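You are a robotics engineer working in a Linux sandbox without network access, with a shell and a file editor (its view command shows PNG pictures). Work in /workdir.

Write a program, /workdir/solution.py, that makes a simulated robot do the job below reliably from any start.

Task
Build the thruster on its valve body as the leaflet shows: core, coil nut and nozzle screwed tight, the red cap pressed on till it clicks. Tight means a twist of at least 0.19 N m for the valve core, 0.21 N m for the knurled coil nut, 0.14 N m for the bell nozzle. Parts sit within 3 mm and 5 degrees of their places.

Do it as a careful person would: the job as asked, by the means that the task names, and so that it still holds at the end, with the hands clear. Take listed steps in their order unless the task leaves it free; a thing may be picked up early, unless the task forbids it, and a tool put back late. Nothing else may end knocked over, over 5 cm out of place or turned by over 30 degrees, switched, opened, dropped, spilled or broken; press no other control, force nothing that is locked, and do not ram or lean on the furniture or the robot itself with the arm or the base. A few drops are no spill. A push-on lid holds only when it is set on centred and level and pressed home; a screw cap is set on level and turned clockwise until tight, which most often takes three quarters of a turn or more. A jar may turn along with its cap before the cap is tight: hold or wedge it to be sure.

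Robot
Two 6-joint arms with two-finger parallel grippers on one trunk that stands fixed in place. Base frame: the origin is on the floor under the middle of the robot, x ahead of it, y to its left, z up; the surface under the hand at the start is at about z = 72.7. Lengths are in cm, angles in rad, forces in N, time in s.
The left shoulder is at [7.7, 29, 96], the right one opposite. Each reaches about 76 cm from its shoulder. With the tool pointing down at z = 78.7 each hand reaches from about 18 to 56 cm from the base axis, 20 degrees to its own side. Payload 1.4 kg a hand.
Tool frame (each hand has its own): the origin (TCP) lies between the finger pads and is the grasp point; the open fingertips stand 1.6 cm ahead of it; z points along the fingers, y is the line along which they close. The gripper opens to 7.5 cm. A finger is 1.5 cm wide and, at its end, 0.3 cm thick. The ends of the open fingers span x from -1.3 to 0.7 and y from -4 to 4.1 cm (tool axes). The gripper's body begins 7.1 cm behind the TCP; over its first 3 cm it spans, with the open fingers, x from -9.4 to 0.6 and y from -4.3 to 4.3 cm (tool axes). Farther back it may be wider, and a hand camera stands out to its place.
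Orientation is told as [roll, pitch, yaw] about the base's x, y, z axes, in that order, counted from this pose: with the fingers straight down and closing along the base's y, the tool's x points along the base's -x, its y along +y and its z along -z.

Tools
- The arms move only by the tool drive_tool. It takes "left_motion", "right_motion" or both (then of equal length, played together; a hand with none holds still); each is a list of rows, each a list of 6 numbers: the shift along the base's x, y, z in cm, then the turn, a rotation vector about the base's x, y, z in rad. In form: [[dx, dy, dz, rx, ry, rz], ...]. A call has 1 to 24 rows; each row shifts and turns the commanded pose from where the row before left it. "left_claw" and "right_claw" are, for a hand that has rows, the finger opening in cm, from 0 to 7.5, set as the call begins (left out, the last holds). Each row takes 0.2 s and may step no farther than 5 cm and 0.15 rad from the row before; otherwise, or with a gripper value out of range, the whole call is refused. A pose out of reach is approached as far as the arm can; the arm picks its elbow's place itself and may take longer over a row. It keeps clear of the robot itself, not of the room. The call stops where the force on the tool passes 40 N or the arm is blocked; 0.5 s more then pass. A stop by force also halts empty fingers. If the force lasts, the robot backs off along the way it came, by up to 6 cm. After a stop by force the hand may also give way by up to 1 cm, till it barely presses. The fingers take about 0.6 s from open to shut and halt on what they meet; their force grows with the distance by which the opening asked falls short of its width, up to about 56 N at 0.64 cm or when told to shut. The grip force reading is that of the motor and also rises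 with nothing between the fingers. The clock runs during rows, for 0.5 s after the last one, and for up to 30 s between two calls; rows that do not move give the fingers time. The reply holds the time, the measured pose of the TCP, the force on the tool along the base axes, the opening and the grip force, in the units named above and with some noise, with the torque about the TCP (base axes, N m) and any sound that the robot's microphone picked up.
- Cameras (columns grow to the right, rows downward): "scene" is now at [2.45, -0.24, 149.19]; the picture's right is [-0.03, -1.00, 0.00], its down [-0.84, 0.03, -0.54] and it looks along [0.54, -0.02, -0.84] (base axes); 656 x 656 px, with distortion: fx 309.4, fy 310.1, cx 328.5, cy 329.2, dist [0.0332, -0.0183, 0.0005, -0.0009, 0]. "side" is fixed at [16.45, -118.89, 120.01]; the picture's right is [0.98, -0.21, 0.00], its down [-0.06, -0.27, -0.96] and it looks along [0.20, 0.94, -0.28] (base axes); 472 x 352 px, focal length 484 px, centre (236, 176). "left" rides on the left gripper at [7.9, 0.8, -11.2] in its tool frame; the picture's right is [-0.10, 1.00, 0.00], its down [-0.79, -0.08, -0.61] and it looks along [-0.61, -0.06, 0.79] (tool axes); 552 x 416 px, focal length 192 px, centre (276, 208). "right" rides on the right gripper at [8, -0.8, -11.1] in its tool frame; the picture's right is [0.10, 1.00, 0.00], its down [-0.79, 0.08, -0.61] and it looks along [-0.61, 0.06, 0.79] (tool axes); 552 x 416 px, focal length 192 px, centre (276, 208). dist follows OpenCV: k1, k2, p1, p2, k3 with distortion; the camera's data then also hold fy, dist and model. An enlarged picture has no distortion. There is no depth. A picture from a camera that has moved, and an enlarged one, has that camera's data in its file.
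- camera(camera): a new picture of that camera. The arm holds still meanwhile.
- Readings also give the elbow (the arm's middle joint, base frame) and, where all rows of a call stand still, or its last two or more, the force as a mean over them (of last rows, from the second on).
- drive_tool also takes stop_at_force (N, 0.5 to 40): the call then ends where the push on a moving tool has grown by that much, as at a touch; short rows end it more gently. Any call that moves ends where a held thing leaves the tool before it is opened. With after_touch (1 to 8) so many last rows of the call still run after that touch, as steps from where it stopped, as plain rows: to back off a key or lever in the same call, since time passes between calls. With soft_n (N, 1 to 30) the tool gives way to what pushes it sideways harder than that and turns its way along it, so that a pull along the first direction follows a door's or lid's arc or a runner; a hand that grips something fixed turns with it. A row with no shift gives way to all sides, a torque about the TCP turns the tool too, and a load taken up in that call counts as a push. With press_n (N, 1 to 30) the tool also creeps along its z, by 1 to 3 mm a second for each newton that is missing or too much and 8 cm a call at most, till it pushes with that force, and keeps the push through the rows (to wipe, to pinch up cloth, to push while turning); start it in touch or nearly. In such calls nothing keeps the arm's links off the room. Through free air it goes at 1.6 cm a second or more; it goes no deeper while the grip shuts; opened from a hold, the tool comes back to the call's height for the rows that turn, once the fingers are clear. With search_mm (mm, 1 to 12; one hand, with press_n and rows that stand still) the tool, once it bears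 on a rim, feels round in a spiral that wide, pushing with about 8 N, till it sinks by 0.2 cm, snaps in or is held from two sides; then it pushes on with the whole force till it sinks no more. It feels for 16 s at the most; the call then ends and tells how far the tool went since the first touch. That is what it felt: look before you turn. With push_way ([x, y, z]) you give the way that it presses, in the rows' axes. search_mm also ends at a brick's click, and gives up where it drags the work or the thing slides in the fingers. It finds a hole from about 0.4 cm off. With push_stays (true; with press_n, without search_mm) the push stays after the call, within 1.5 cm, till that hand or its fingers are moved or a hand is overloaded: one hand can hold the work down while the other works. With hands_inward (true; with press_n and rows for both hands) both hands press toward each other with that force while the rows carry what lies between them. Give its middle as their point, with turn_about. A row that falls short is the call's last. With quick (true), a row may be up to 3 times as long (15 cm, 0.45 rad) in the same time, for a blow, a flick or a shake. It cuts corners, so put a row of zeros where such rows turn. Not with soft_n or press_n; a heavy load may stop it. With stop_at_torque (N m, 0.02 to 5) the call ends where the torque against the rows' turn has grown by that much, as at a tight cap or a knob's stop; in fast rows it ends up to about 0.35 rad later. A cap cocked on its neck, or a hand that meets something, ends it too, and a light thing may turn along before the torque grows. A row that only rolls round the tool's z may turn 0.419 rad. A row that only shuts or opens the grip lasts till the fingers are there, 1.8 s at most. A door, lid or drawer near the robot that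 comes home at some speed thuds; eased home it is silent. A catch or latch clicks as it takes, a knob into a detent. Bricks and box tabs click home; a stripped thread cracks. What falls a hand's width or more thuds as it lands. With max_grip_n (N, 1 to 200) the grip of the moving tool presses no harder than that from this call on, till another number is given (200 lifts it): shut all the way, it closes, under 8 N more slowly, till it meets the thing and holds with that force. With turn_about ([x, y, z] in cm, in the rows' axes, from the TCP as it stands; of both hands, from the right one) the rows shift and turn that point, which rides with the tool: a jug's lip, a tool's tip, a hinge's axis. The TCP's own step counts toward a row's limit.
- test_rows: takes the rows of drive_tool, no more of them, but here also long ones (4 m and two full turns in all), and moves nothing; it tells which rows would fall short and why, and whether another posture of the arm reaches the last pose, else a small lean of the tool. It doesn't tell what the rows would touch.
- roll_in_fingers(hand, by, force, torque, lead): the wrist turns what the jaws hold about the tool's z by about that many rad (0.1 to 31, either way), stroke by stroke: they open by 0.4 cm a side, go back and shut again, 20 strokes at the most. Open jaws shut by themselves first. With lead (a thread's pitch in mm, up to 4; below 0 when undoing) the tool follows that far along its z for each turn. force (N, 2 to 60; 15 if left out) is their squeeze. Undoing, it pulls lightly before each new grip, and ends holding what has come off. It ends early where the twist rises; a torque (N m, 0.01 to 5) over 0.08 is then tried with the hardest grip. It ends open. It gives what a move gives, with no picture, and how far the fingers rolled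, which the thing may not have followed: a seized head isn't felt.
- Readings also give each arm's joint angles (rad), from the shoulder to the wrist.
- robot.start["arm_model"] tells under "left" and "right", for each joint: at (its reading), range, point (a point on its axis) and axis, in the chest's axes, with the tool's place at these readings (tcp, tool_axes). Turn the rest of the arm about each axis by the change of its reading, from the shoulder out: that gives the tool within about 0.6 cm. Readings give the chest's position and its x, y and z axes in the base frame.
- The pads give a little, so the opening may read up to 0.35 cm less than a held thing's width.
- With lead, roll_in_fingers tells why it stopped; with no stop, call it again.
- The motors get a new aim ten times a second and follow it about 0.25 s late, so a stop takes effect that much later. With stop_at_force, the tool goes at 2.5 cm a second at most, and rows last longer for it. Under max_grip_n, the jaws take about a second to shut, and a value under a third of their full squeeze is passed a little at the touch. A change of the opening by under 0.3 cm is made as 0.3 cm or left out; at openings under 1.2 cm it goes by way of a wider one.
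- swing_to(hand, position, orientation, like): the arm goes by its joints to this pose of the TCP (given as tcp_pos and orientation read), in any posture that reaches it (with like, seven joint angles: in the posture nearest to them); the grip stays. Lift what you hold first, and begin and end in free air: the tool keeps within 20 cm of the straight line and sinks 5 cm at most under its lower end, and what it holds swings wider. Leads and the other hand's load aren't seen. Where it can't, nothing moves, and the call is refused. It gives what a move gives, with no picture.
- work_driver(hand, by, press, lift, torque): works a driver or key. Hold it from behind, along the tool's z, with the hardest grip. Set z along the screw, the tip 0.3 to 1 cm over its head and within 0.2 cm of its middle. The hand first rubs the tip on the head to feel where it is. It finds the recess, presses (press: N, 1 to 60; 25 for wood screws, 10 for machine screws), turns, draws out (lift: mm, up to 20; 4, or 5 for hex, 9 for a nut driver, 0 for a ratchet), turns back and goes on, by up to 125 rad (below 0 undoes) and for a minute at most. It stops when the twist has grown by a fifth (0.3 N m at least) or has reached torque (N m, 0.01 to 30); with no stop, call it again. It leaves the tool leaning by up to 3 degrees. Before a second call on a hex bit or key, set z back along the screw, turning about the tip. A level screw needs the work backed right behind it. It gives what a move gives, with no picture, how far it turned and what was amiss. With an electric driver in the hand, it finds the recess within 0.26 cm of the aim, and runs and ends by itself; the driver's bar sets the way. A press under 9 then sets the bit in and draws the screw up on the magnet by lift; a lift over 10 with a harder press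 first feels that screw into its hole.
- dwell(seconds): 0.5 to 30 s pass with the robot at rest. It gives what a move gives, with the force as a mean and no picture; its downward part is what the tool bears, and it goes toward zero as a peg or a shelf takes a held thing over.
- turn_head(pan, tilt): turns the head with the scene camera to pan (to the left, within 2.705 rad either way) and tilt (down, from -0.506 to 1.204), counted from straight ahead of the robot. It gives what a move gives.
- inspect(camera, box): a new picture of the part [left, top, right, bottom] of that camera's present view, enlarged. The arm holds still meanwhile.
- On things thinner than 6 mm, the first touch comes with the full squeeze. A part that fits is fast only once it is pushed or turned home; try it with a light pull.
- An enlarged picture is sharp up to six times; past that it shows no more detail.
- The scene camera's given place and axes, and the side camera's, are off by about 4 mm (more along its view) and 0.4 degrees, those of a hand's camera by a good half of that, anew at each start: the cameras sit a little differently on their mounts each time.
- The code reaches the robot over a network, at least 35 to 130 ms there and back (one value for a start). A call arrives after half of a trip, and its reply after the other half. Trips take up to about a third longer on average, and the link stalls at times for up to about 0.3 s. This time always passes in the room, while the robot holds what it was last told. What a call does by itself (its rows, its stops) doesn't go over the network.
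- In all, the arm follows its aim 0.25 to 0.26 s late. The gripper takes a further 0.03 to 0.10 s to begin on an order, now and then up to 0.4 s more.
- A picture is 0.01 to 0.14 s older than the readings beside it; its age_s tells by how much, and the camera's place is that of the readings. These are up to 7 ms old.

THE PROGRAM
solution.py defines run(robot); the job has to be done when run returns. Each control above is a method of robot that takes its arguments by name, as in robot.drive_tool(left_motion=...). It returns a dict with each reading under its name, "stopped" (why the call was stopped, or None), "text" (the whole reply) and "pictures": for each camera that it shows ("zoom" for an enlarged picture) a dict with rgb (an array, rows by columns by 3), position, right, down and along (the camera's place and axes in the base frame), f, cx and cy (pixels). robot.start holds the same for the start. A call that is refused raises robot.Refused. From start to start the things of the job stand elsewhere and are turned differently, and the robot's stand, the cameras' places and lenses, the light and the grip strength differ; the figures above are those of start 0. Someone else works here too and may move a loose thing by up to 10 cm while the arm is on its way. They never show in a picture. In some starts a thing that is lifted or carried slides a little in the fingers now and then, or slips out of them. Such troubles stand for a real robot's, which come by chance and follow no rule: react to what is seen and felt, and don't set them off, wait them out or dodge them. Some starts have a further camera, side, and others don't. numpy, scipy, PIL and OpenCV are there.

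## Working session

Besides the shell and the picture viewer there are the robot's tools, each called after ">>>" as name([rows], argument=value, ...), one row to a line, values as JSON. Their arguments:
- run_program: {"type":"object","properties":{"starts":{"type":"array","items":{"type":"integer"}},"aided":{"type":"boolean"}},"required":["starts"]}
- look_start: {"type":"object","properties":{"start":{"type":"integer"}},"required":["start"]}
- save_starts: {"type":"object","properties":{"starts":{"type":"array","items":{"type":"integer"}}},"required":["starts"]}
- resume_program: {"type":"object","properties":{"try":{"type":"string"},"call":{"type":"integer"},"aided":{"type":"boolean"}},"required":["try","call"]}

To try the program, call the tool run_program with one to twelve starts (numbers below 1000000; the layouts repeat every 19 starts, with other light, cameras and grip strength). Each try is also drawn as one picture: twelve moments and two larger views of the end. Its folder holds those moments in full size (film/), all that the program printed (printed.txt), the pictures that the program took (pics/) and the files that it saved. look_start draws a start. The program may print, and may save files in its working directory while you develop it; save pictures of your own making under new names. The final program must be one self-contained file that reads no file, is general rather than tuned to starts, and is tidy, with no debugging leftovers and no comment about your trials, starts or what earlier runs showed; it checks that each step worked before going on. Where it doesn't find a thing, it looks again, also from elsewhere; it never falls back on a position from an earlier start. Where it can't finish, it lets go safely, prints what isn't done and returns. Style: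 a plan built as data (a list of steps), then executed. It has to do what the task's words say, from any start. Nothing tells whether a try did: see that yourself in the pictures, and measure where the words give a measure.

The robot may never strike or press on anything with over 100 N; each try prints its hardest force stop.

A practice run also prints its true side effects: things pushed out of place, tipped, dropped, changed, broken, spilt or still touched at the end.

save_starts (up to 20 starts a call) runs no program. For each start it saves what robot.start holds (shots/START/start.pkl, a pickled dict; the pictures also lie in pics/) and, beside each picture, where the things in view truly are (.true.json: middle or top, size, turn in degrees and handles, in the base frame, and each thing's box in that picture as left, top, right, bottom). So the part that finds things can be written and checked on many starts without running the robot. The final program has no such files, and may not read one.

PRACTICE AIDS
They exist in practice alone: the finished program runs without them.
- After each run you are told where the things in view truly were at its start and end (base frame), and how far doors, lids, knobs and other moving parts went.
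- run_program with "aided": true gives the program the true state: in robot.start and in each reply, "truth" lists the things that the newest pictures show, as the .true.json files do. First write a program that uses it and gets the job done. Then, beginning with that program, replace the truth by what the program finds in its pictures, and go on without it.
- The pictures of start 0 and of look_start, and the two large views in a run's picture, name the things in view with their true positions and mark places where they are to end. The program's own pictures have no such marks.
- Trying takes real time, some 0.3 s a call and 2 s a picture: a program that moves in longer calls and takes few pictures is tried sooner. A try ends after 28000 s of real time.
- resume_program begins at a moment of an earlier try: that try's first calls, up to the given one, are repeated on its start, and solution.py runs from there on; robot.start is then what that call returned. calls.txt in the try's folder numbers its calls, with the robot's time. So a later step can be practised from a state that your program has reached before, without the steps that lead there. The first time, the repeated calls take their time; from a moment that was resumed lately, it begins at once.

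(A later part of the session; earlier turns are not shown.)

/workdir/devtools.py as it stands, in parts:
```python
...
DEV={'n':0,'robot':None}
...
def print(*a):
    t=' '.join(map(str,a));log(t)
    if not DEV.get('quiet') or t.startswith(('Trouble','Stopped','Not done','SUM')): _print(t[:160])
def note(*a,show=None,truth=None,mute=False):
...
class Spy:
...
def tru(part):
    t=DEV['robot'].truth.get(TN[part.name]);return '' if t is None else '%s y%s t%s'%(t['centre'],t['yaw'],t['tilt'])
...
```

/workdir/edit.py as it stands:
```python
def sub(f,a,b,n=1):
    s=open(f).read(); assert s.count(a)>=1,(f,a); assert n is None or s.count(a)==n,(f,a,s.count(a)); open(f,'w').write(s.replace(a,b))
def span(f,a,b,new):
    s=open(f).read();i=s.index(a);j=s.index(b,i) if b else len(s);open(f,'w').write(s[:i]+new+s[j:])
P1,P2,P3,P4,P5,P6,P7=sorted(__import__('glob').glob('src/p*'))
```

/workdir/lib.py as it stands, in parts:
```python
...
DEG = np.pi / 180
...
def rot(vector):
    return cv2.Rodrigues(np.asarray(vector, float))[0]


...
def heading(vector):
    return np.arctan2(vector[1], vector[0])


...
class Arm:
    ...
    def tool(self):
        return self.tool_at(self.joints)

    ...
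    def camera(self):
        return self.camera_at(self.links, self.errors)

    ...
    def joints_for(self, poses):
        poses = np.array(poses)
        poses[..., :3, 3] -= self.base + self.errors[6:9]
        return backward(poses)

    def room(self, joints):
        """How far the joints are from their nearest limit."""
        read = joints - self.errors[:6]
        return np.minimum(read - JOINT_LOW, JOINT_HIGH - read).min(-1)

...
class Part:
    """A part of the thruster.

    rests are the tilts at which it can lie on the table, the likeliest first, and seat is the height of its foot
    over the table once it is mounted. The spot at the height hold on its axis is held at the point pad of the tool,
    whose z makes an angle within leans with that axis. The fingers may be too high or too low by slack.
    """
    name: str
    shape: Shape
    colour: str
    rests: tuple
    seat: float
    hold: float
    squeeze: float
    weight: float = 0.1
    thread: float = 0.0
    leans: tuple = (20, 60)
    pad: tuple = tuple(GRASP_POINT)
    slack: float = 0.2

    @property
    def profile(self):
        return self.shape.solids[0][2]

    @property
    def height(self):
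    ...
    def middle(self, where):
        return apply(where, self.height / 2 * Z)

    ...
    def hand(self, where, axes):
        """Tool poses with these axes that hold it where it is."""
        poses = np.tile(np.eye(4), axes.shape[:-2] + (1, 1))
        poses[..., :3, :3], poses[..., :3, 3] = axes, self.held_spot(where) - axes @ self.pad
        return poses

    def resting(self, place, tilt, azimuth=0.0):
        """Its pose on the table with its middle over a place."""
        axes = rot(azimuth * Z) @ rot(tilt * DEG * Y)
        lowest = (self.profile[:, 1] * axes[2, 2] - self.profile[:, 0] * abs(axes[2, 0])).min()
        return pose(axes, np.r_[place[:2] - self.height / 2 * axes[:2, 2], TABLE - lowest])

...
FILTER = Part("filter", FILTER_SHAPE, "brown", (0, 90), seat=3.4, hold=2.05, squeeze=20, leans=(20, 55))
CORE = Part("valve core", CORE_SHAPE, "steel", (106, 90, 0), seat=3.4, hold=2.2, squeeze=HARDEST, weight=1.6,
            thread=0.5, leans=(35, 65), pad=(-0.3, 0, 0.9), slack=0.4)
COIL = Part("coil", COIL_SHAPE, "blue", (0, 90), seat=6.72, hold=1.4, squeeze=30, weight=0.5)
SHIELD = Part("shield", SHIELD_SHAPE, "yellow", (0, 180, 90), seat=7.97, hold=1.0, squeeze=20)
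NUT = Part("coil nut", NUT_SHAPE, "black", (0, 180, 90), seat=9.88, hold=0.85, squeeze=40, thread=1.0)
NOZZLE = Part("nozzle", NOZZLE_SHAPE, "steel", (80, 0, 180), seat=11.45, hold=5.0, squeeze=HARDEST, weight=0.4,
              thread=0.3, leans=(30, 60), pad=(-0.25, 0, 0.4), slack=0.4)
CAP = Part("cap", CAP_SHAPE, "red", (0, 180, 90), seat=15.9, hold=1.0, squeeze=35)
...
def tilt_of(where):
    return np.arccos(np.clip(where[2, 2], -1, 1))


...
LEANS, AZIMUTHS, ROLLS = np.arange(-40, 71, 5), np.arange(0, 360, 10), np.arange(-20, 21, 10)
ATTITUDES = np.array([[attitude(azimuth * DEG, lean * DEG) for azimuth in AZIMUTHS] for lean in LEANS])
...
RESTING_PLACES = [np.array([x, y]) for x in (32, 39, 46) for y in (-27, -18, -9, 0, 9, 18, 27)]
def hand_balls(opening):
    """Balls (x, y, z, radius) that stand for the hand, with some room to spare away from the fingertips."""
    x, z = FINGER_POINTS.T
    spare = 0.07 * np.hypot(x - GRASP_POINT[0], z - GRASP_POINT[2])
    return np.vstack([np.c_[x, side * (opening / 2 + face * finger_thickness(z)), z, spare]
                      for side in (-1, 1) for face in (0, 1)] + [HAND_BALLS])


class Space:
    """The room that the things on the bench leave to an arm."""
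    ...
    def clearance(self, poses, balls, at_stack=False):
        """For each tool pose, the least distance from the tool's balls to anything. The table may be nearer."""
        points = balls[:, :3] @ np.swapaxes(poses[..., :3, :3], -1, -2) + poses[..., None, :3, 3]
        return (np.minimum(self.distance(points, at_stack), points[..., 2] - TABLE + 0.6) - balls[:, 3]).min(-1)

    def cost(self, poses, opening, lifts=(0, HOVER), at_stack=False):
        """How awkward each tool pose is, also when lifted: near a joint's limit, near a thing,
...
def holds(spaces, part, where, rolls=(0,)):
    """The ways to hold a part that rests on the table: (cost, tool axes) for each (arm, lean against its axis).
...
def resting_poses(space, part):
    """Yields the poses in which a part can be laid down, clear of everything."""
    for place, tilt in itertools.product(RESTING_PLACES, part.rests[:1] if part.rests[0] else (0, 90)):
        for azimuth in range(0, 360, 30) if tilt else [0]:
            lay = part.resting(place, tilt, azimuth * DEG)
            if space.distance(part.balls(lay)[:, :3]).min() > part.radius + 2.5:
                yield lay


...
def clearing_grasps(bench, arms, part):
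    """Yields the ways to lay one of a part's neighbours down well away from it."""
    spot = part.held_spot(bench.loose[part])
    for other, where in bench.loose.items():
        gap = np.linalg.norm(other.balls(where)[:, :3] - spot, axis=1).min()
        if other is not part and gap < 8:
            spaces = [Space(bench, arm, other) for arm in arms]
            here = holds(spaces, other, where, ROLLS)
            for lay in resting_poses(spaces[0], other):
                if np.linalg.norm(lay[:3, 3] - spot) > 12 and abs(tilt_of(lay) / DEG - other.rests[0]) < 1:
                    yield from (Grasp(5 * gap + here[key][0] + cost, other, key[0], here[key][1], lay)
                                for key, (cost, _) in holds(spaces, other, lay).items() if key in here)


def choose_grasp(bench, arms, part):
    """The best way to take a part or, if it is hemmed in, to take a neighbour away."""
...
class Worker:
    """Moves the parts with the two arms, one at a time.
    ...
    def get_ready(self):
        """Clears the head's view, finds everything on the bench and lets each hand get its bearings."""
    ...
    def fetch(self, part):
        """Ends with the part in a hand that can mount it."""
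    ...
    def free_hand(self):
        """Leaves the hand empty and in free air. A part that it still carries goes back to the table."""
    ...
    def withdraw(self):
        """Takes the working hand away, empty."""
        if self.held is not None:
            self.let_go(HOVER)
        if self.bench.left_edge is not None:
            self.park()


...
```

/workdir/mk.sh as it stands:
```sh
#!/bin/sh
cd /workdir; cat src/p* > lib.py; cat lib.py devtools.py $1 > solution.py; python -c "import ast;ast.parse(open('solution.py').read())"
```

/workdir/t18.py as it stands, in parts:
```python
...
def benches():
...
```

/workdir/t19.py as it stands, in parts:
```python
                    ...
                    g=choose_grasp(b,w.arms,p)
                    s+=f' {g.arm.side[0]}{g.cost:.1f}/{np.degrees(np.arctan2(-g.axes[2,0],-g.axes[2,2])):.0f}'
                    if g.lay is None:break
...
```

```bash
cd /workdir; export OMP_NUM_THREADS=1 OPENBLAS_NUM_THREADS=1; cat > t36.py <<'E'
from t18 import *
import lib
ORDER=[FILTER,CORE,COIL,SHIELD,NUT,NOZZLE,CAP]
for xs in ((32,39,46),(28,32,39,46)):
  lib.RESTING_PLACES[:]=[np.array([x,y]) for x in xs for y in (-27,-18,-9,0,9,18,27)]
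  for name,w in benches():
    b=w.bench;s=name[5:]
    for p in ORDER:
        keep=b.loose[p]
        for v in [keep] if p in (CORE,NOZZLE) else [p.resting(p.middle(keep),180)] if 180 in p.rests else []:
            b.loose[p]=v;s+=' |%s'%(p.name[-4:])
            try:
                for k in range(5):
                    g=choose_grasp(b,w.arms,p)
                    s+=f' {g.arm.side[0]}{g.cost:.1f}/{np.degrees(np.arctan2(-g.axes[2,0],-g.axes[2,2])):.0f}'
                    if g.lay is None:break
                    s+=">%.0f@%.0f,%.0f"%(tilt_of(g.lay)/DEG,*g.part.middle(g.lay)[:2]);b.loose[g.part]=g.lay
            except Trouble as e: s+=' FAIL'
        b.loose.pop(p,None);b.mounted[p]=p.seat
    print(s.replace('-0>','0>'))
E
python t36.py
```

```text
19 |core r10.6/35>106@32,9 l3.9/-40 |ield r9.9/50>90@32,-27 r1.0/-35 | nut FAIL |zzle r8.0/0>80@32,-9 r0.9/-30 |cap l13.0/50>90@32,18 l1.1/-35
20 |core r1.2/-35 |ield r9.9/50>90@32,-27 r1.0/-35 | nut FAIL |zzle l4.1/-35 |cap r12.9/50>90@32,-27 r1.0/-35
21 |core r10.5/-10>106@39,-27 r3.9/-40 |ield l9.9/50>90@32,27 l1.0/-35 | nut l33.7/0>80@39,27 FAIL |zzle l1.0/-30 |cap l12.9/50>90@32,27 l1.0/-35
22 |core r1.4/-35 |ield r10.0/50>90@32,-27 r1.2/-35 | nut FAIL |zzle r8.1/45>80@32,18 l0.9/-30 |cap l12.9/50>90@32,27 l1.0/-35
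23 |core l1.4/-35 |ield l9.9/50>90@32,27 l1.0/-35 | nut FAIL |zzle l8.3/0>80@32,9 l0.9/-30 |cap l12.9/50>90@32,27 l1.0/-35
24 |core r1.2/-35 |ield r9.9/50>90@32,-27 r1.0/-35 | nut FAIL |zzle r8.1/45>80@32,18 l0.9/-30 |cap l12.9/50>90@32,27 l1.0/-35
25 |core r10.7/-20>106@39,-27 r4.1/-40 |ield r10.0/50>90@32,-27 r1.0/-35 | nut FAIL |zzle l0.9/-30 |cap l12.9/50>90@32,18 l1.0/-35
26 |core l3.4/-25 |ield l9.9/50>90@32,27 l1.0/-35 | nut FAIL |zzle r8.1/45>80@32,18 l0.9/-30 |cap l12.9/50>90@32,27 l1.0/-35
27 |core r10.7/20>106@32,-18 r3.9/-40 |ield l9.9/50>90@32,27 l1.0/-35 | nut FAIL |zzle l7.9/0>80@32,27 l0.8/-30 |cap r12.9/50>90@32,-27 r1.1/-35
28 |core r10.7/35>106@32,18 l3.9/-40 |ield l10.0/50>90@32,9 l1.1/-35 | nut FAIL |zzle l7.9/0>80@32,9 l0.9/-30 |cap l12.9/50>90@32,27 l1.0/-35
19 |core r10.6/35>106@32,9 l3.9/-40 |ield r9.9/50>90@32,-27 r1.0/-35 | nut FAIL |zzle r7.9/0>80@28,-9 r0.9/-30 |cap l13.0/50>90@28,27 l1.1/-35
20 |core r1.2/-35 |ield r9.9/50>90@32,-27 r1.0/-35 | nut FAIL |zzle l4.1/-35 |cap r12.9/50>90@32,-27 r1.0/-35
21 |core r10.5/-10>106@39,-27 r3.9/-40 |ield l9.9/50>90@28,27 l1.0/-35 | nut l33.7/0>80@39,27 FAIL |zzle l1.0/-30 |cap l12.9/50>90@32,27 l1.0/-35
22 |core r1.4/-35 |ield r10.0/50>90@32,-27 r1.2/-35 | nut FAIL |zzle r8.1/45>80@32,18 l0.9/-30 |cap l12.9/50>90@32,27 l1.0/-35
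23 |core l1.4/-35 |ield l9.9/50>90@32,27 l1.0/-35 | nut FAIL |zzle l8.3/0>80@28,9 l0.9/-30 |cap l12.9/50>90@32,27 l1.0/-35
24 |core r1.2/-35 |ield r9.9/50>90@32,-27 r1.0/-35 | nut FAIL |zzle r8.1/45>80@32,18 l0.9/-30 |cap l12.9/50>90@32,27 l1.0/-35
25 |core r10.7/-20>106@39,-27 r4.1/-40 |ield r10.0/50>90@32,-27 r1.0/-35 | nut FAIL |zzle l0.9/-30 |cap l12.9/50>90@28,27 l1.0/-35
26 |core l3.4/-25 |ield l9.9/50>90@32,27 l1.0/-35 | nut FAIL |zzle r8.1/45>80@32,18 l0.9/-30 |cap l12.9/50>90@32,27 l1.0/-35
27 |core r10.6/25>106@28,9 l3.9/-40 |ield l9.9/50>90@32,27 l1.0/-35 | nut FAIL |zzle l7.9/0>80@28,9 l0.9/-30 |cap r12.9/50>90@32,-27 r1.1/-35
28 |core r10.7/35>106@32,18 l3.9/-40 |ield l10.0/50>90@32,9 l1.1/-35 | nut FAIL |zzle l7.9/0>80@28,9 l0.9/-30 |cap l12.9/50>90@32,27 l1.0/-35
```

```bash
cd /workdir; export OMP_NUM_THREADS=1 OPENBLAS_NUM_THREADS=1; cat > t37.py <<'E'
from t18 import *
name,w=next(benches());b=w.bench;b.loose={}
for p,tl in ((NUT,90),(CAP,90),(CORE,106)):
  for az in (0,180):
    where=p.resting(np.array([32,-27]),tl,az*DEG);sp=Space(b,w.arms[1],p)
    level=rot(heading(where[:3,2])*Z)@ATTITUDES[:,::18];poses=p.hand(where,level)
    print(p.name,az,sp.cost(poses,p.opening).min(1)[:4],sp.arm.room(sp.arm.joints_for(poses)).max(1)[:4]*10,sp.clearance(poses,hand_balls(p.opening)).max(1)[:4])
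    print(sorted(int(k[1]) for k in holds([sp],p,where)))
print(LEANS)
E
python t37.py
```

```text
coil nut 0 [inf 2.8 1.2 0.8] [1.8 2.9 4.1 5.2] [-0.1  1.   1.4  1.4]
[55, 60, 65, 70, 75, 80, 85, 90, 95, 100, 105, 110]
coil nut 180 [inf 2.6 1.2 0.8] [1.9 3.  4.2 5.3] [-0.1  1.   1.4  1.4]
[235, 240, 245, 250, 255, 260, 265, 270, 275, 280, 285, 290]
cap 0 [inf 2.7 1.1 0.7] [1.6 2.8 3.9 5. ] [0.7 1.7 2.1 2.1]
[55, 60, 65, 70, 75, 80, 85, 90, 95, 100, 105, 110]
cap 180 [inf 2.3 1.  0.6] [1.8 2.9 4.  5.1] [0.7 1.7 2.1 2.1]
[235, 240, 245, 250, 255, 260, 265, 270, 275, 280, 285, 290]
valve core 0 [3.9 1.2 0.7 0.5] [2.8 3.9 4.9 5.9] [0.7 1.7 2.  2. ]
[65, 70, 75, 80, 85, 90, 95, 100, 105, 110]
valve core 180 [inf 5.4 1.5 0.8] [1.  2.2 3.4 4.6] [0.7 1.7 2.  2. ]
[220, 225, 230, 235, 240, 245, 250, 255, 260, 265, 270, 275, 280, 285, 290, 295]
[-40 -35 -30 -25 -20 -15 -10  -5   0   5  10  15  20  25  30  35  40  45  50  55  60  65  70]
```

```bash
cd /workdir; export OMP_NUM_THREADS=1 OPENBLAS_NUM_THREADS=1; cat > /tmp/ed.py <<'E'
from edit import *
sub(P5,'itertools.product(RESTING_PLACES, part.rests[:1] if part.rests[0] else (0, 90))','itertools.product(RESTING_PLACES, part.lays)')
sub(P5,'abs(tilt_of(lay) / DEG - other.rests[0]) < 1','abs(tilt_of(lay) / DEG - other.lays[0]) < 1')
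span(P4,'    rests are the tilts','    """\n    name','''    rests are the tilts in degrees at which it can lie on the table, the likeliest first, and lays those at which
    it may be laid down. seat is the height of its foot over the table once it is mounted. The spot at the height
    hold on its axis is held at the point pad of the tool, whose z makes an angle within leans with that axis.
    The fingers may be too high or too low by slack.
''')
sub(P4,'    leans: tuple = (20, 60)\n','    lays: tuple = (0, 90)\n    leans: tuple = (20, 60)\n')
sub(P4,'thread=0.5, leans=(35, 65)','thread=0.5, lays=(106,), leans=(35, 65)')
sub(P4,'thread=0.3, leans=(30, 60)','thread=0.3, lays=(80,), leans=(30, 60)')
sub(P4,'squeeze=40, thread=1.0)','squeeze=40, thread=1.0, lays=(0, 95))')
E
PYTHONPATH=$PYTHONPATH:. python /tmp/ed.py; cat src/p* > lib.py; sed -i 's/for xs in ((32,39,46),(28,32,39,46)):/for xs in ((32,39,46),):/' t36.py; python t36.py; cat > e19.py <<'E'
def run(robot):
    start=dict(robot.dwell(seconds=0.5));start['pictures']={n:robot.camera(camera=n)['pictures'][n] for n in('scene','left','right')}
    class R:
        def __getattr__(s,n): return start if n=='start' else getattr(robot,n)
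    r=Spy(R());w=Worker(r);DEV['arms']=w.arms;DEV['quiet']=True;w.get_ready()
    for k in range(4):
        try: w.fetch(NUT);note('SUM held',tilt_of(w.arm.tool@w.held)/DEG,tru(NUT));break
        except Trouble as t: print('Trouble',t);w.free_hand()
    w.free_hand();w.withdraw()
E
./mk.sh e19.py
```

```text
19 |core r10.6/35>106@32,9 l3.9/-40 |ield r9.9/50>90@32,-27 r1.0/-35 | nut r14.2/50>95@32,-27 r2.0/-35 |zzle r8.0/0>80@32,-9 r0.9/-30 |cap l13.0/50>90@32,18 l1.1/-35
20 |core r1.2/-35 |ield r9.9/50>90@32,-27 r1.0/-35 | nut r14.2/50>95@32,-27 r2.0/-35 |zzle l4.1/-35 |cap r12.9/50>90@32,-27 r1.0/-35
21 |core r10.5/-10>106@39,-27 r3.9/-40 |ield l9.9/50>90@32,27 l1.0/-35 | nut r14.2/50>95@32,-27 r2.0/-35 |zzle l7.9/0>80@32,9 l0.9/-30 |cap l12.9/50>90@32,27 l1.0/-35
22 |core r1.4/-35 |ield r10.0/50>90@32,-27 r1.2/-35 | nut l14.2/50>95@32,27 l2.0/-35 |zzle r8.1/45>80@32,18 l0.9/-30 |cap l12.9/50>90@32,27 l1.0/-35
23 |core l1.4/-35 |ield l9.9/50>90@32,27 l1.0/-35 | nut r14.3/50>95@32,-27 r2.1/-35 |zzle l8.3/0>80@32,9 l0.9/-30 |cap l12.9/50>90@32,27 l1.0/-35
24 |core r1.2/-35 |ield r9.9/50>90@32,-27 r1.0/-35 | nut r14.3/50>95@32,-27 r2.0/-35 |zzle r8.1/45>80@32,18 l0.9/-30 |cap l12.9/50>90@32,27 l1.0/-35
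25 |core r10.7/-20>106@39,-27 r4.1/-40 |ield r10.0/50>90@32,-27 r1.0/-35 | nut r14.3/50>95@32,-27 r2.0/-35 |zzle l0.9/-30 |cap l12.9/50>90@32,18 l1.0/-35
26 |core l3.4/-25 |ield l9.9/50>90@32,27 l1.0/-35 | nut r14.2/50>95@32,-27 r2.0/-35 |zzle r8.1/45>80@32,18 l0.9/-30 |cap l12.9/50>90@32,27 l1.0/-35
27 |core r10.7/20>106@32,-18 r3.9/-40 |ield l9.9/50>90@32,27 l1.0/-35 | nut r14.3/50>95@32,-27 r2.0/-35 |zzle l7.9/0>80@32,27 l0.8/-30 |cap r12.9/50>90@32,-27 r1.1/-35
28 |core r10.7/35>106@32,18 l3.9/-40 |ield l10.0/50>90@32,9 l1.1/-35 | nut r14.3/50>95@32,-27 r2.0/-35 |zzle l7.9/0>80@32,9 l0.9/-30 |cap l12.9/50>90@32,27 l1.0/-35
```

>>> resume_program(try="037_start6", call=611, aided=true)

```text
start 6: the program ran to its end; ended at 1253 s after 84 calls; force stops 0; side effects: none; picture: runs/040_start6/film.png
truly, at the start (base frame, cm): sintered gas filter middle [31.6, 24.3, 74.0], turned -96.0 degrees; solenoid coil middle [47.3, 5.9, 74.1], turned 91.0 degrees; coil shield middle [31.5, -14.1, 73.6], turned 53.0 degrees; valve core middle [23.4, -24.6, 74.8], turned 164.0 degrees; knurled coil nut middle [43.0, -15.5, 73.4], turned -129.0 degrees; bell nozzle middle [24.4, 10.8, 74.3], turned 178.0 degrees; nozzle dust cap middle [42.2, 23.0, 73.5], turned 97.0 degrees
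truly, at the end (base frame, cm): sintered gas filter middle [40.5, 12.5, 73.7], turned 97.0 degrees; solenoid coil middle [45.9, 3.1, 74.1], turned 101.0 degrees; coil shield middle [37.0, -13.7, 73.6], turned 58.0 degrees; valve core middle [37.8, 2.8, 74.3], turned -57.0 degrees; knurled coil nut middle [34.3, -26.6, 74.1], turned 29.0 degrees; bell nozzle middle [41.8, -16.6, 74.3], turned 117.0 degrees; nozzle dust cap middle [49.3, 8.7, 73.5], turned 115.0 degrees; mirror segment middle [34.0, -67.0, 73.5], turned -96.0 degrees; mirror segment middle [42.5, -67.0, 73.5], turned -76.0 degrees; mirror segment middle [34.0, -76.0, 73.5], turned -70.0 degrees; mirror segment middle [42.5, -76.0, 73.5], turned -87.0 degrees
Trouble the coil nut lies the other way round
```

```bash
cd /workdir; grep -v "^  " runs/040_start6/log.txt | grep -v "calib\|fingers" | cut -c1-170
```

```text
6@1115 fixtures 0.84 0.90 [46.21 -5.69]
36@1166 survey [0.75 0.83 0.88 0.77 0.73 0.53 0.60]
36@1166 grasp coil nut right 1.11  False
38@1175 hover 0.70 [0.00 0.12 -0.37] 0.71 <19>
Trouble the coil nut lies the other way round
44@1184 survey [0.75 0.83 0.88 0.77 0.77 0.54 0.60]
44@1184 grasp coil nut right 14.63 via False
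46@1193 hover 0.77 [-0.21 -0.06 -0.03] 0.65 <20>
54@1202 hold 2.89 [0.69 0.69 0.69] [0.24 -0.01 1.17] 0.54 <21>
62@1216 survey [0.75 0.83 0.88 0.77 0.76 0.54 0.60]
62@1216 grasp coil nut right 1.73  False
65@1227 hover 0.75 [-0.19 -0.06 -0.22] 0.55 <22>
73@1236 hold 2.86 [0.61 0.67 0.73] [0.21 0.03 1.23] 0.69 <23>
73@1236 SUM held 90.01 [33.0, -27.3, 77.9] y-150.0 t90
```

```bash
cd /workdir; ./mk.sh e14.py; cat an15.py
```

```text
from an4 import *
import re
np.set_printoptions(precision=2)
for run in sorted(sum((glob.glob('runs/'+a) for a in sys.argv[1:]),[])):
    idle={};top={}
    for l in open(run+'/log.txt'):
        m=re.match(r'\s*\d+@\d+ stroke (\S+) (\S+) (\S+) (\S+)',l)
        if m:
            k='core' if float(m[2])>3.9 else 'nozzle' if float(m[2])>3.2 else 'nut'
            (idle if float(m[1])>0.07 else top).setdefault(k,[]).append(float(m[4]))
    g={s:max([r[s+'_grasp_force'] for n,k,r,l in recs(run[5:])]) for s in('left','right')}
    print(run[5:],g,' '.join('%s idle %.2f max %.2f top %s'%(k,np.median(v),max(v),np.array(sorted(top.get(k,[0]))[-2:])) for k,v in idle.items()))
```

>>> run_program(starts=[100,101,102,103,104,105,106,107,108,109,110,111], aided=true)

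```text
start 100: the program ran to its end; ended at 983 s after 586 calls; force stops 0; side effects: none; picture: runs/041_start100/film.png
truly, at the start (base frame, cm): sintered gas filter middle [25.1, 12.6, 74.0], turned -83.0 degrees; solenoid coil middle [54.4, 24.8, 74.1], turned 119.0 degrees; coil shield middle [54.2, -30.0, 73.6], turned 93.0 degrees; valve core middle [40.9, -18.4, 74.8], turned 116.0 degrees; knurled coil nut middle [30.2, 0.1, 73.4], turned -103.0 degrees; bell nozzle middle [48.3, -7.2, 74.3], turned 123.0 degrees; nozzle dust cap middle [42.9, 45.5, 73.5], turned 14.0 degrees; leaflet middle [71.5, 12.9, 86.0], turned -89.0 degrees
truly, at the end (base frame, cm): sintered gas filter middle [52.0, 4.0, 77.4], turned -142.0 degrees; solenoid coil middle [52.0, 4.0, 80.8], turned 54.0 degrees; coil shield middle [52.0, 4.0, 81.6], turned 116.0 degrees; valve core middle [52.0, 4.0, 80.7], turned -124.0 degrees; knurled coil nut middle [52.0, 4.0, 83.2], turned -10.0 degrees; bell nozzle middle [52.0, 4.0, 86.9], turned -160.0 degrees; nozzle dust cap middle [52.0, 4.0, 89.4], turned -96.0 degrees; mirror segment middle [39.0, -57.0, 73.5], turned -96.0 degrees; mirror segment middle [39.0, -66.0, 73.5], turned -70.0 degrees; mirror segment middle [47.5, -57.0, 73.5], turned -76.0 degrees; mirror segment middle [47.5, -66.0, 73.5], turned -87.0 degrees

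start 101: the program ran to its end; ended at 1021 s after 582 calls; force stops 0; side effects: none; picture: runs/041_start101/film.png
truly, at the start (base frame, cm): sintered gas filter middle [31.6, 24.3, 74.0], turned -96.0 degrees; solenoid coil middle [47.3, 5.9, 74.1], turned 91.0 degrees; coil shield middle [31.5, -14.1, 73.6], turned 53.0 degrees; valve core middle [23.4, -24.6, 74.8], turned 164.0 degrees; knurled coil nut middle [43.0, -15.5, 73.4], turned -129.0 degrees; bell nozzle middle [24.4, 10.8, 74.3], turned 178.0 degrees; nozzle dust cap middle [42.2, 23.0, 73.5], turned 97.0 degrees; leaflet middle [66.7, 15.0, 86.0], turned -81.0 degrees
truly, at the end (base frame, cm): sintered gas filter middle [47.0, -6.0, 77.4], turned -55.0 degrees; solenoid coil middle [47.0, -6.0, 80.8], turned 52.0 degrees; coil shield middle [47.0, -6.1, 81.6], turned 86.0 degrees; valve core middle [47.0, -6.0, 80.7], turned 178.0 degrees; knurled coil nut middle [47.0, -6.0, 83.2], turned -163.0 degrees; bell nozzle middle [47.0, -6.0, 86.9], turned 152.0 degrees; nozzle dust cap middle [47.0, -6.0, 89.4], turned 132.0 degrees; mirror segment middle [34.0, -67.0, 73.5], turned -96.0 degrees; mirror segment middle [42.5, -67.0, 73.5], turned -76.0 degrees; mirror segment middle [34.0, -76.0, 73.5], turned -70.0 degrees; mirror segment middle [42.5, -76.0, 73.5], turned -87.0 degrees

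start 102: the program ran to its end; ended at 1120 s after 630 calls; force stops 0; side effects: none; picture: runs/041_start102/film.png
truly, at the start (base frame, cm): sintered gas filter middle [39.5, 24.7, 74.0], turned -126.0 degrees; solenoid coil middle [29.1, 38.8, 74.1], turned 141.0 degrees; coil shield middle [40.3, -6.0, 73.6], turned -38.0 degrees; valve core middle [34.1, 12.2, 74.8], turned -31.0 degrees; knurled coil nut middle [61.9, -13.1, 73.4], turned 171.0 degrees; bell nozzle middle [47.4, -5.4, 74.3], turned 156.0 degrees; nozzle dust cap middle [46.9, 16.5, 73.5], turned -30.0 degrees; mirror segment middle [39.0, -57.0, 73.5], turned -96.0 degrees; mirror segment middle [47.5, -57.0, 73.5], turned -76.0 degrees; mirror segment middle [39.0, -66.0, 73.5], turned -70.0 degrees; mirror segment middle [47.5, -66.0, 73.5], turned -87.0 degrees; leaflet middle [69.2, 20.2, 86.0], turned -92.0 degrees
truly, at the end (base frame, cm): sintered gas filter middle [52.0, 4.0, 77.4], turned -85.0 degrees; solenoid coil middle [51.9, 4.0, 80.8], turned 16.0 degrees; coil shield middle [52.0, 4.0, 81.6], turned 15.0 degrees; valve core middle [52.0, 4.0, 80.7], turned -174.0 degrees; knurled coil nut middle [52.0, 4.0, 83.2], turned -165.0 degrees; bell nozzle middle [52.0, 4.0, 86.9], turned -155.0 degrees; nozzle dust cap middle [52.0, 4.0, 89.4], turned -91.0 degrees; mirror segment middle [39.0, -57.0, 73.5], turned -96.0 degrees; mirror segment middle [39.0, -66.0, 73.5], turned -70.0 degrees; mirror segment middle [47.5, -57.0, 73.5], turned -76.0 degrees; mirror segment middle [47.5, -66.0, 73.5], turned -87.0 degrees
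Trouble: the fingers do not close round the coil nut

start 103: the program ran to its end; ended at 299 s after 147 calls; force stops 0; side effects: none; picture: runs/041_start103/film.png
truly, at the start (base frame, cm): sintered gas filter middle [43.5, 21.0, 74.0], turned -60.0 degrees; solenoid coil middle [42.4, 51.5, 74.1], turned -19.0 degrees; coil shield middle [45.4, -13.8, 73.6], turned 121.0 degrees; valve core middle [49.1, -0.2, 74.8], turned 77.0 degrees; knurled coil nut middle [38.2, -30.6, 73.4], turned -72.0 degrees; bell nozzle middle [41.7, 29.8, 74.3], turned 43.0 degrees; nozzle dust cap middle [41.1, 11.9, 73.5], turned -99.0 degrees; leaflet middle [67.4, 33.7, 86.0], turned -76.0 degrees
truly, at the end (base frame, cm): sintered gas filter middle [54.3, 12.3, 74.7], turned -125.0 degrees; solenoid coil middle [42.4, 51.5, 74.1], turned -19.0 degrees; coil shield middle [45.4, -13.8, 73.6], turned 121.0 degrees; valve core middle [49.1, -0.2, 74.8], turned 77.0 degrees; knurled coil nut middle [38.2, -30.6, 73.4], turned -72.0 degrees; bell nozzle middle [41.7, 29.8, 74.3], turned 43.0 degrees; nozzle dust cap middle [41.1, 11.9, 73.5], turned -99.0 degrees; mirror segment middle [39.0, -52.0, 73.5], turned -96.0 degrees; mirror segment middle [39.0, -61.0, 73.5], turned -70.0 degrees; mirror segment middle [47.5, -52.0, 73.5], turned -76.0 degrees; mirror segment middle [47.5, -61.0, 73.5], turned -87.0 degrees
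Trouble: the arm was stopped on its way: stopped in row 13 (left hand): the held thing left the tool; the commanded pose is now the measured one
Trouble: neither hand can get at the filter
Trouble: neither hand can get at the filter
Trouble: neither hand can get at the filter
Trouble: neither hand can get at the filter
Trouble: neither hand can get at the filter
Trouble: neither hand can get at the filter
Trouble: neither hand can get at the filter
Trouble: neither hand can get at the filter
Trouble: neither hand can get at the filter
Trouble: neither hand can get at the filter
Trouble: neither hand can get at the filter
Stopped: no attempt has worked
Not done: set the filter into the valve body
Not done: screw the valve core tight
Not done: slide the coil onto the core
Not done: set the shield over the coil
Not done: screw the coil nut tight
Not done: screw the bell nozzle tight
Not done: press the red cap on till it clicks

start 104: the program ran to its end; ended at 1043 s after 619 calls; force stops 0; side effects: none; picture: runs/041_start104/film.png
truly, at the start (base frame, cm): sintered gas filter middle [61.9, 28.5, 74.0], turned -3.0 degrees; solenoid coil middle [30.8, 42.5, 74.1], turned 67.0 degrees; coil shield middle [46.1, 0.1, 73.6], turned -116.0 degrees; valve core middle [58.6, -15.6, 74.8], turned 161.0 degrees; knurled coil nut middle [46.2, -16.2, 73.4], turned -105.0 degrees; bell nozzle middle [34.7, 33.0, 74.3], turned 78.0 degrees; nozzle dust cap middle [52.3, 22.7, 73.5], turned -173.0 degrees; mirror segment middle [44.0, -52.0, 73.5], turned -96.0 degrees; mirror segment middle [44.0, -61.0, 73.5], turned -70.0 degrees; mirror segment middle [52.5, -52.0, 73.5], turned -76.0 degrees; mirror segment middle [52.5, -61.0, 73.5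], turned -87.0 degrees
truly, at the end (base frame, cm): sintered gas filter middle [57.0, 9.0, 77.4], turned -22.0 degrees; solenoid coil middle [57.0, 9.0, 80.8], turned -43.0 degrees; coil shield middle [57.0, 8.9, 81.6], turned -50.0 degrees; valve core middle [57.0, 9.0, 80.7], turned -179.0 degrees; knurled coil nut middle [57.0, 9.0, 83.2], turned -66.0 degrees; bell nozzle middle [57.0, 9.0, 86.9], turned -147.0 degrees; nozzle dust cap middle [57.0, 9.0, 89.4], turned -152.0 degrees; mirror segment middle [44.0, -52.0, 73.5], turned -96.0 degrees; mirror segment middle [44.0, -61.0, 73.5], turned -70.0 degrees; mirror segment middle [52.5, -52.0, 73.5], turned -76.0 degrees; mirror segment middle [52.5, -61.0, 73.5], turned -87.0 degrees
Trouble: the fingers do not close round the nozzle

start 105: the program ran to its end; ended at 1061 s after 636 calls; force stops 0; side effects: none; picture: runs/041_start105/film.png
truly, at the start (base frame, cm): sintered gas filter middle [38.0, 4.0, 74.0], turned 154.0 degrees; solenoid coil middle [36.7, 36.3, 74.1], turned -178.0 degrees; coil shield middle [25.9, -3.9, 73.6], turned 89.0 degrees; valve core middle [42.4, 14.5, 74.8], turned -156.0 degrees; knurled coil nut middle [53.7, -1.8, 73.4], turned 13.0 degrees; bell nozzle middle [51.5, 25.1, 74.3], turned 48.0 degrees; nozzle dust cap middle [44.1, 33.3, 73.5], turned 92.0 degrees; leaflet middle [68.0, 25.4, 86.0], turned -85.0 degrees
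truly, at the end (base frame, cm): sintered gas filter middle [52.0, 9.0, 77.4], turned 124.0 degrees; solenoid coil middle [52.0, 9.0, 80.8], turned 85.0 degrees; coil shield middle [52.0, 9.0, 81.6], turned -175.0 degrees; valve core middle [52.0, 9.0, 80.7], turned -120.0 degrees; knurled coil nut middle [52.0, 9.0, 83.2], turned 22.0 degrees; bell nozzle middle [52.0, 9.0, 86.9], turned -162.0 degrees; nozzle dust cap middle [52.0, 9.0, 89.4], turned 10.0 degrees; mirror segment middle [39.0, -52.0, 73.5], turned -96.0 degrees; mirror segment middle [39.0, -61.0, 73.5], turned -70.0 degrees; mirror segment middle [47.5, -52.0, 73.5], turned -76.0 degrees; mirror segment middle [47.5, -61.0, 73.5], turned -87.0 degrees
Trouble: the arm was stopped on its way: stopped in row 6 (left hand): the held thing left the tool; the commanded pose is now the measured one
Trouble: the shield is not in the hand

start 106: the program ran to its end; ended at 1024 s after 598 calls; force stops 0; side effects: none; picture: runs/041_start106/film.png
truly, at the start (base frame, cm): sintered gas filter middle [54.0, -8.1, 74.0], turned 78.0 degrees; solenoid coil middle [39.7, 18.9, 74.1], turned -36.0 degrees; coil shield middle [50.0, -35.2, 73.6], turned -91.0 degrees; valve core middle [43.1, -15.1, 74.8], turned 177.0 degrees; knurled coil nut middle [43.2, 9.1, 73.4], turned -16.0 degrees; bell nozzle middle [41.6, 40.7, 74.3], turned 78.0 degrees; nozzle dust cap middle [50.8, 19.6, 73.5], turned -4.0 degrees; leaflet middle [71.5, 12.8, 86.0], turned -95.0 degrees
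truly, at the end (base frame, cm): sintered gas filter middle [52.0, 4.0, 77.4], turned 109.0 degrees; solenoid coil middle [52.0, 3.9, 80.8], turned 15.0 degrees; coil shield middle [52.0, 3.9, 81.6], turned -61.0 degrees; valve core middle [52.0, 4.0, 80.7], turned -121.0 degrees; knurled coil nut middle [52.0, 4.0, 83.2], turned -54.0 degrees; bell nozzle middle [52.0, 4.0, 86.9], turned 159.0 degrees; nozzle dust cap middle [52.0, 4.0, 89.4], turned -54.0 degrees; mirror segment middle [39.0, -57.0, 73.5], turned -96.0 degrees; mirror segment middle [39.0, -66.0, 73.5], turned -70.0 degrees; mirror segment middle [47.5, -57.0, 73.5], turned -76.0 degrees; mirror segment middle [47.5, -66.0, 73.5], turned -87.0 degrees

start 107: the program ran to its end; ended at 1021 s after 605 calls; force stops 0; side effects: none; picture: runs/041_start107/film.png
truly, at the start (base frame, cm): sintered gas filter middle [43.4, -13.8, 74.0], turned -35.0 degrees; solenoid coil middle [53.5, 40.3, 74.1], turned -49.0 degrees; coil shield middle [45.0, -2.6, 73.6], turned 51.0 degrees; valve core middle [55.6, -7.3, 74.8], turned 171.0 degrees; knurled coil nut middle [51.8, -29.8, 73.4], turned -34.0 degrees; bell nozzle middle [37.9, 48.1, 74.3], turned 126.0 degrees; nozzle dust cap middle [34.5, 24.9, 73.5], turned 135.0 degrees; mirror segment middle [44.0, -52.0, 73.5], turned -96.0 degrees; mirror segment middle [44.0, -61.0, 73.5], turned -70.0 degrees; mirror segment middle [52.5, -52.0, 73.5], turned -76.0 degrees; mirror segment middle [52.5, -61.0, 73.5], turned -87.0 degrees
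truly, at the end (base frame, cm): sintered gas filter middle [57.0, 9.0, 77.4], turned -2.0 degrees; solenoid coil middle [56.9, 9.0, 80.8], turned -60.0 degrees; coil shield middle [57.0, 8.9, 81.6], turned 152.0 degrees; valve core middle [57.0, 9.0, 80.7], turned 179.0 degrees; knurled coil nut middle [57.0, 9.0, 83.2], turned -32.0 degrees; bell nozzle middle [57.0, 9.0, 86.9], turned -99.0 degrees; nozzle dust cap middle [57.0, 9.0, 89.4], turned -165.0 degrees; mirror segment middle [44.0, -52.0, 73.5], turned -96.0 degrees; mirror segment middle [44.0, -61.0, 73.5], turned -70.0 degrees; mirror segment middle [52.5, -52.0, 73.5], turned -76.0 degrees; mirror segment middle [52.5, -61.0, 73.5], turned -87.0 degrees
Trouble: the arm was stopped on its way: stopped in row 1 (left hand): the held thing left the tool; the commanded pose is now the measured one

start 108: the program ran to its end; ended at 1033 s after 588 calls; force stops 0; side effects: none; picture: runs/041_start108/film.png
truly, at the start (base frame, cm): sintered gas filter middle [52.1, -11.7, 74.0], turned 147.0 degrees; solenoid coil middle [46.2, 15.2, 74.1], turned 133.0 degrees; coil shield middle [34.5, 8.3, 73.6], turned -98.0 degrees; valve core middle [64.5, -13.8, 74.8], turned 36.0 degrees; knurled coil nut middle [45.4, -18.4, 73.4], turned 69.0 degrees; bell nozzle middle [40.2, -2.1, 74.3], turned 148.0 degrees; nozzle dust cap middle [45.4, 25.5, 73.5], turned 62.0 degrees; mirror segment middle [39.0, -62.0, 73.5], turned -96.0 degrees; mirror segment middle [47.5, -62.0, 73.5], turned -76.0 degrees; mirror segment middle [39.0, -71.0, 73.5], turned -70.0 degrees; mirror segment middle [47.5, -71.0, 73.5], turned -87.0 degrees
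truly, at the end (base frame, cm): sintered gas filter middle [52.0, -1.0, 77.4], turned 133.0 degrees; solenoid coil middle [52.0, -1.0, 80.8], turned 170.0 degrees; coil shield middle [52.0, -1.1, 81.6], turned -24.0 degrees; valve core middle [52.0, -1.0, 80.7], turned 174.0 degrees; knurled coil nut middle [52.0, -1.0, 83.2], turned 140.0 degrees; bell nozzle middle [52.0, -1.0, 86.9], turned -121.0 degrees; nozzle dust cap middle [52.0, -1.0, 89.4], turned 81.0 degrees; mirror segment middle [39.0, -62.0, 73.5], turned -96.0 degrees; mirror segment middle [39.0, -71.0, 73.5], turned -70.0 degrees; mirror segment middle [47.5, -62.0, 73.5], turned -76.0 degrees; mirror segment middle [47.5, -71.0, 73.5], turned -87.0 degrees

start 109: the program ran to its end; ended at 988 s after 566 calls; force stops 0; side effects: none; picture: runs/041_start109/film.png
truly, at the start (base frame, cm): sintered gas filter middle [52.5, -7.5, 74.0], turned -120.0 degrees; solenoid coil middle [40.5, 15.5, 74.1], turned -128.0 degrees; coil shield middle [38.5, -27.0, 73.6], turned -155.0 degrees; valve core middle [33.0, 3.8, 74.8], turned 99.0 degrees; knurled coil nut middle [23.5, 13.2, 73.4], turned 87.0 degrees; bell nozzle middle [40.5, -10.0, 74.3], turned -119.0 degrees; nozzle dust cap middle [35.1, 25.2, 73.5], turned 174.0 degrees; mirror segment middle [34.0, -57.0, 73.5], turned -96.0 degrees; mirror segment middle [42.5, -57.0, 73.5], turned -76.0 degrees; mirror segment middle [34.0, -66.0, 73.5], turned -70.0 degrees; leaflet middle [61.9, 19.6, 86.0], turned -83.0 degrees; mirror segment middle [42.5, -66.0, 73.5], turned -87.0 degrees
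truly, at the end (base frame, cm): sintered gas filter middle [47.0, 4.0, 77.4], turned -120.0 degrees; solenoid coil middle [47.0, 3.9, 80.8], turned -55.0 degrees; coil shield middle [47.0, 3.9, 81.6], turned -171.0 degrees; valve core middle [47.0, 4.0, 80.7], turned -138.0 degrees; knurled coil nut middle [47.0, 4.0, 83.2], turned 23.0 degrees; bell nozzle middle [47.0, 4.0, 86.9], turned -97.0 degrees; nozzle dust cap middle [47.0, 4.0, 89.4], turned -134.0 degrees; mirror segment middle [34.0, -57.0, 73.5], turned -96.0 degrees; mirror segment middle [34.0, -66.0, 73.5], turned -70.0 degrees; mirror segment middle [42.5, -57.0, 73.5], turned -76.0 degrees; mirror segment middle [42.5, -66.0, 73.5], turned -87.0 degrees

start 110: the program ran to its end; ended at 1285 s after 726 calls; force stops 0; side effects: none; picture: runs/041_start110/film.png
truly, at the start (base frame, cm): sintered gas filter middle [48.1, 40.5, 74.0], turned 130.0 degrees; solenoid coil middle [56.5, 27.6, 74.1], turned -108.0 degrees; coil shield middle [45.2, -3.7, 73.6], turned -88.0 degrees; valve core middle [41.5, 10.6, 74.3], turned 24.0 degrees; knurled coil nut middle [50.6, 18.8, 73.4], turned 138.0 degrees; bell nozzle middle [32.7, -0.7, 74.3], turned 77.0 degrees; nozzle dust cap middle [52.6, 47.9, 73.5], turned -83.0 degrees; mirror segment middle [44.0, -52.0, 73.5], turned -96.0 degrees; mirror segment middle [52.5, -52.0, 73.5], turned -76.0 degrees; mirror segment middle [44.0, -61.0, 73.5], turned -70.0 degrees; mirror segment middle [52.5, -61.0, 73.5], turned -87.0 degrees
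truly, at the end (base frame, cm): 
Trouble: the arm was stopped on its way: stopped in row 7 (left hand): the held thing left the tool; the commanded pose is now the measured one
Trouble: the arm was stopped on its way: stopped in row 4 (left hand): the held thing left the tool; the commanded pose is now the measured one
Trouble: the arm was stopped on its way: stopped in row 8 (left hand): the held thing left the tool; the commanded pose is now the measured one
Trouble: the arm was stopped on its way: stopped in row 15 (left hand): the held thing left the tool; the commanded pose is now the measured one

start 111: the program ran to its end; ended at 1075 s after 618 calls; force stops 0; side effects: none; picture: runs/041_start111/film.png
truly, at the start (base frame, cm): sintered gas filter middle [35.3, 10.0, 74.0], turned -151.0 degrees; solenoid coil middle [40.6, 4.1, 74.1], turned -22.0 degrees; coil shield middle [48.2, -29.9, 73.6], turned -114.0 degrees; valve core middle [28.8, -7.2, 74.8], turned -104.0 degrees; knurled coil nut middle [38.8, -31.2, 73.4], turned -90.0 degrees; bell nozzle middle [52.7, 14.9, 74.3], turned 114.0 degrees; nozzle dust cap middle [45.9, -15.8, 73.5], turned 93.0 degrees
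truly, at the end (base frame, cm): sintered gas filter middle [52.0, -6.0, 77.4], turned -150.0 degrees; solenoid coil middle [52.0, -6.1, 80.8], turned -8.0 degrees; coil shield middle [51.9, -6.0, 81.6], turned -41.0 degrees; valve core middle [52.0, -6.0, 80.7], turned -8.0 degrees; knurled coil nut middle [52.0, -6.0, 83.2], turned -117.0 degrees; bell nozzle middle [52.0, -6.0, 86.9], turned -156.0 degrees; nozzle dust cap middle [52.0, -6.0, 89.4], turned 72.0 degrees; mirror segment middle [39.0, -67.0, 73.5], turned -96.0 degrees; mirror segment middle [47.5, -67.0, 73.5], turned -76.0 degrees; mirror segment middle [39.0, -76.0, 73.5], turned -70.0 degrees; mirror segment middle [47.5, -76.0, 73.5], turned -87.0 degrees
Trouble: the cap is no longer where it was
```

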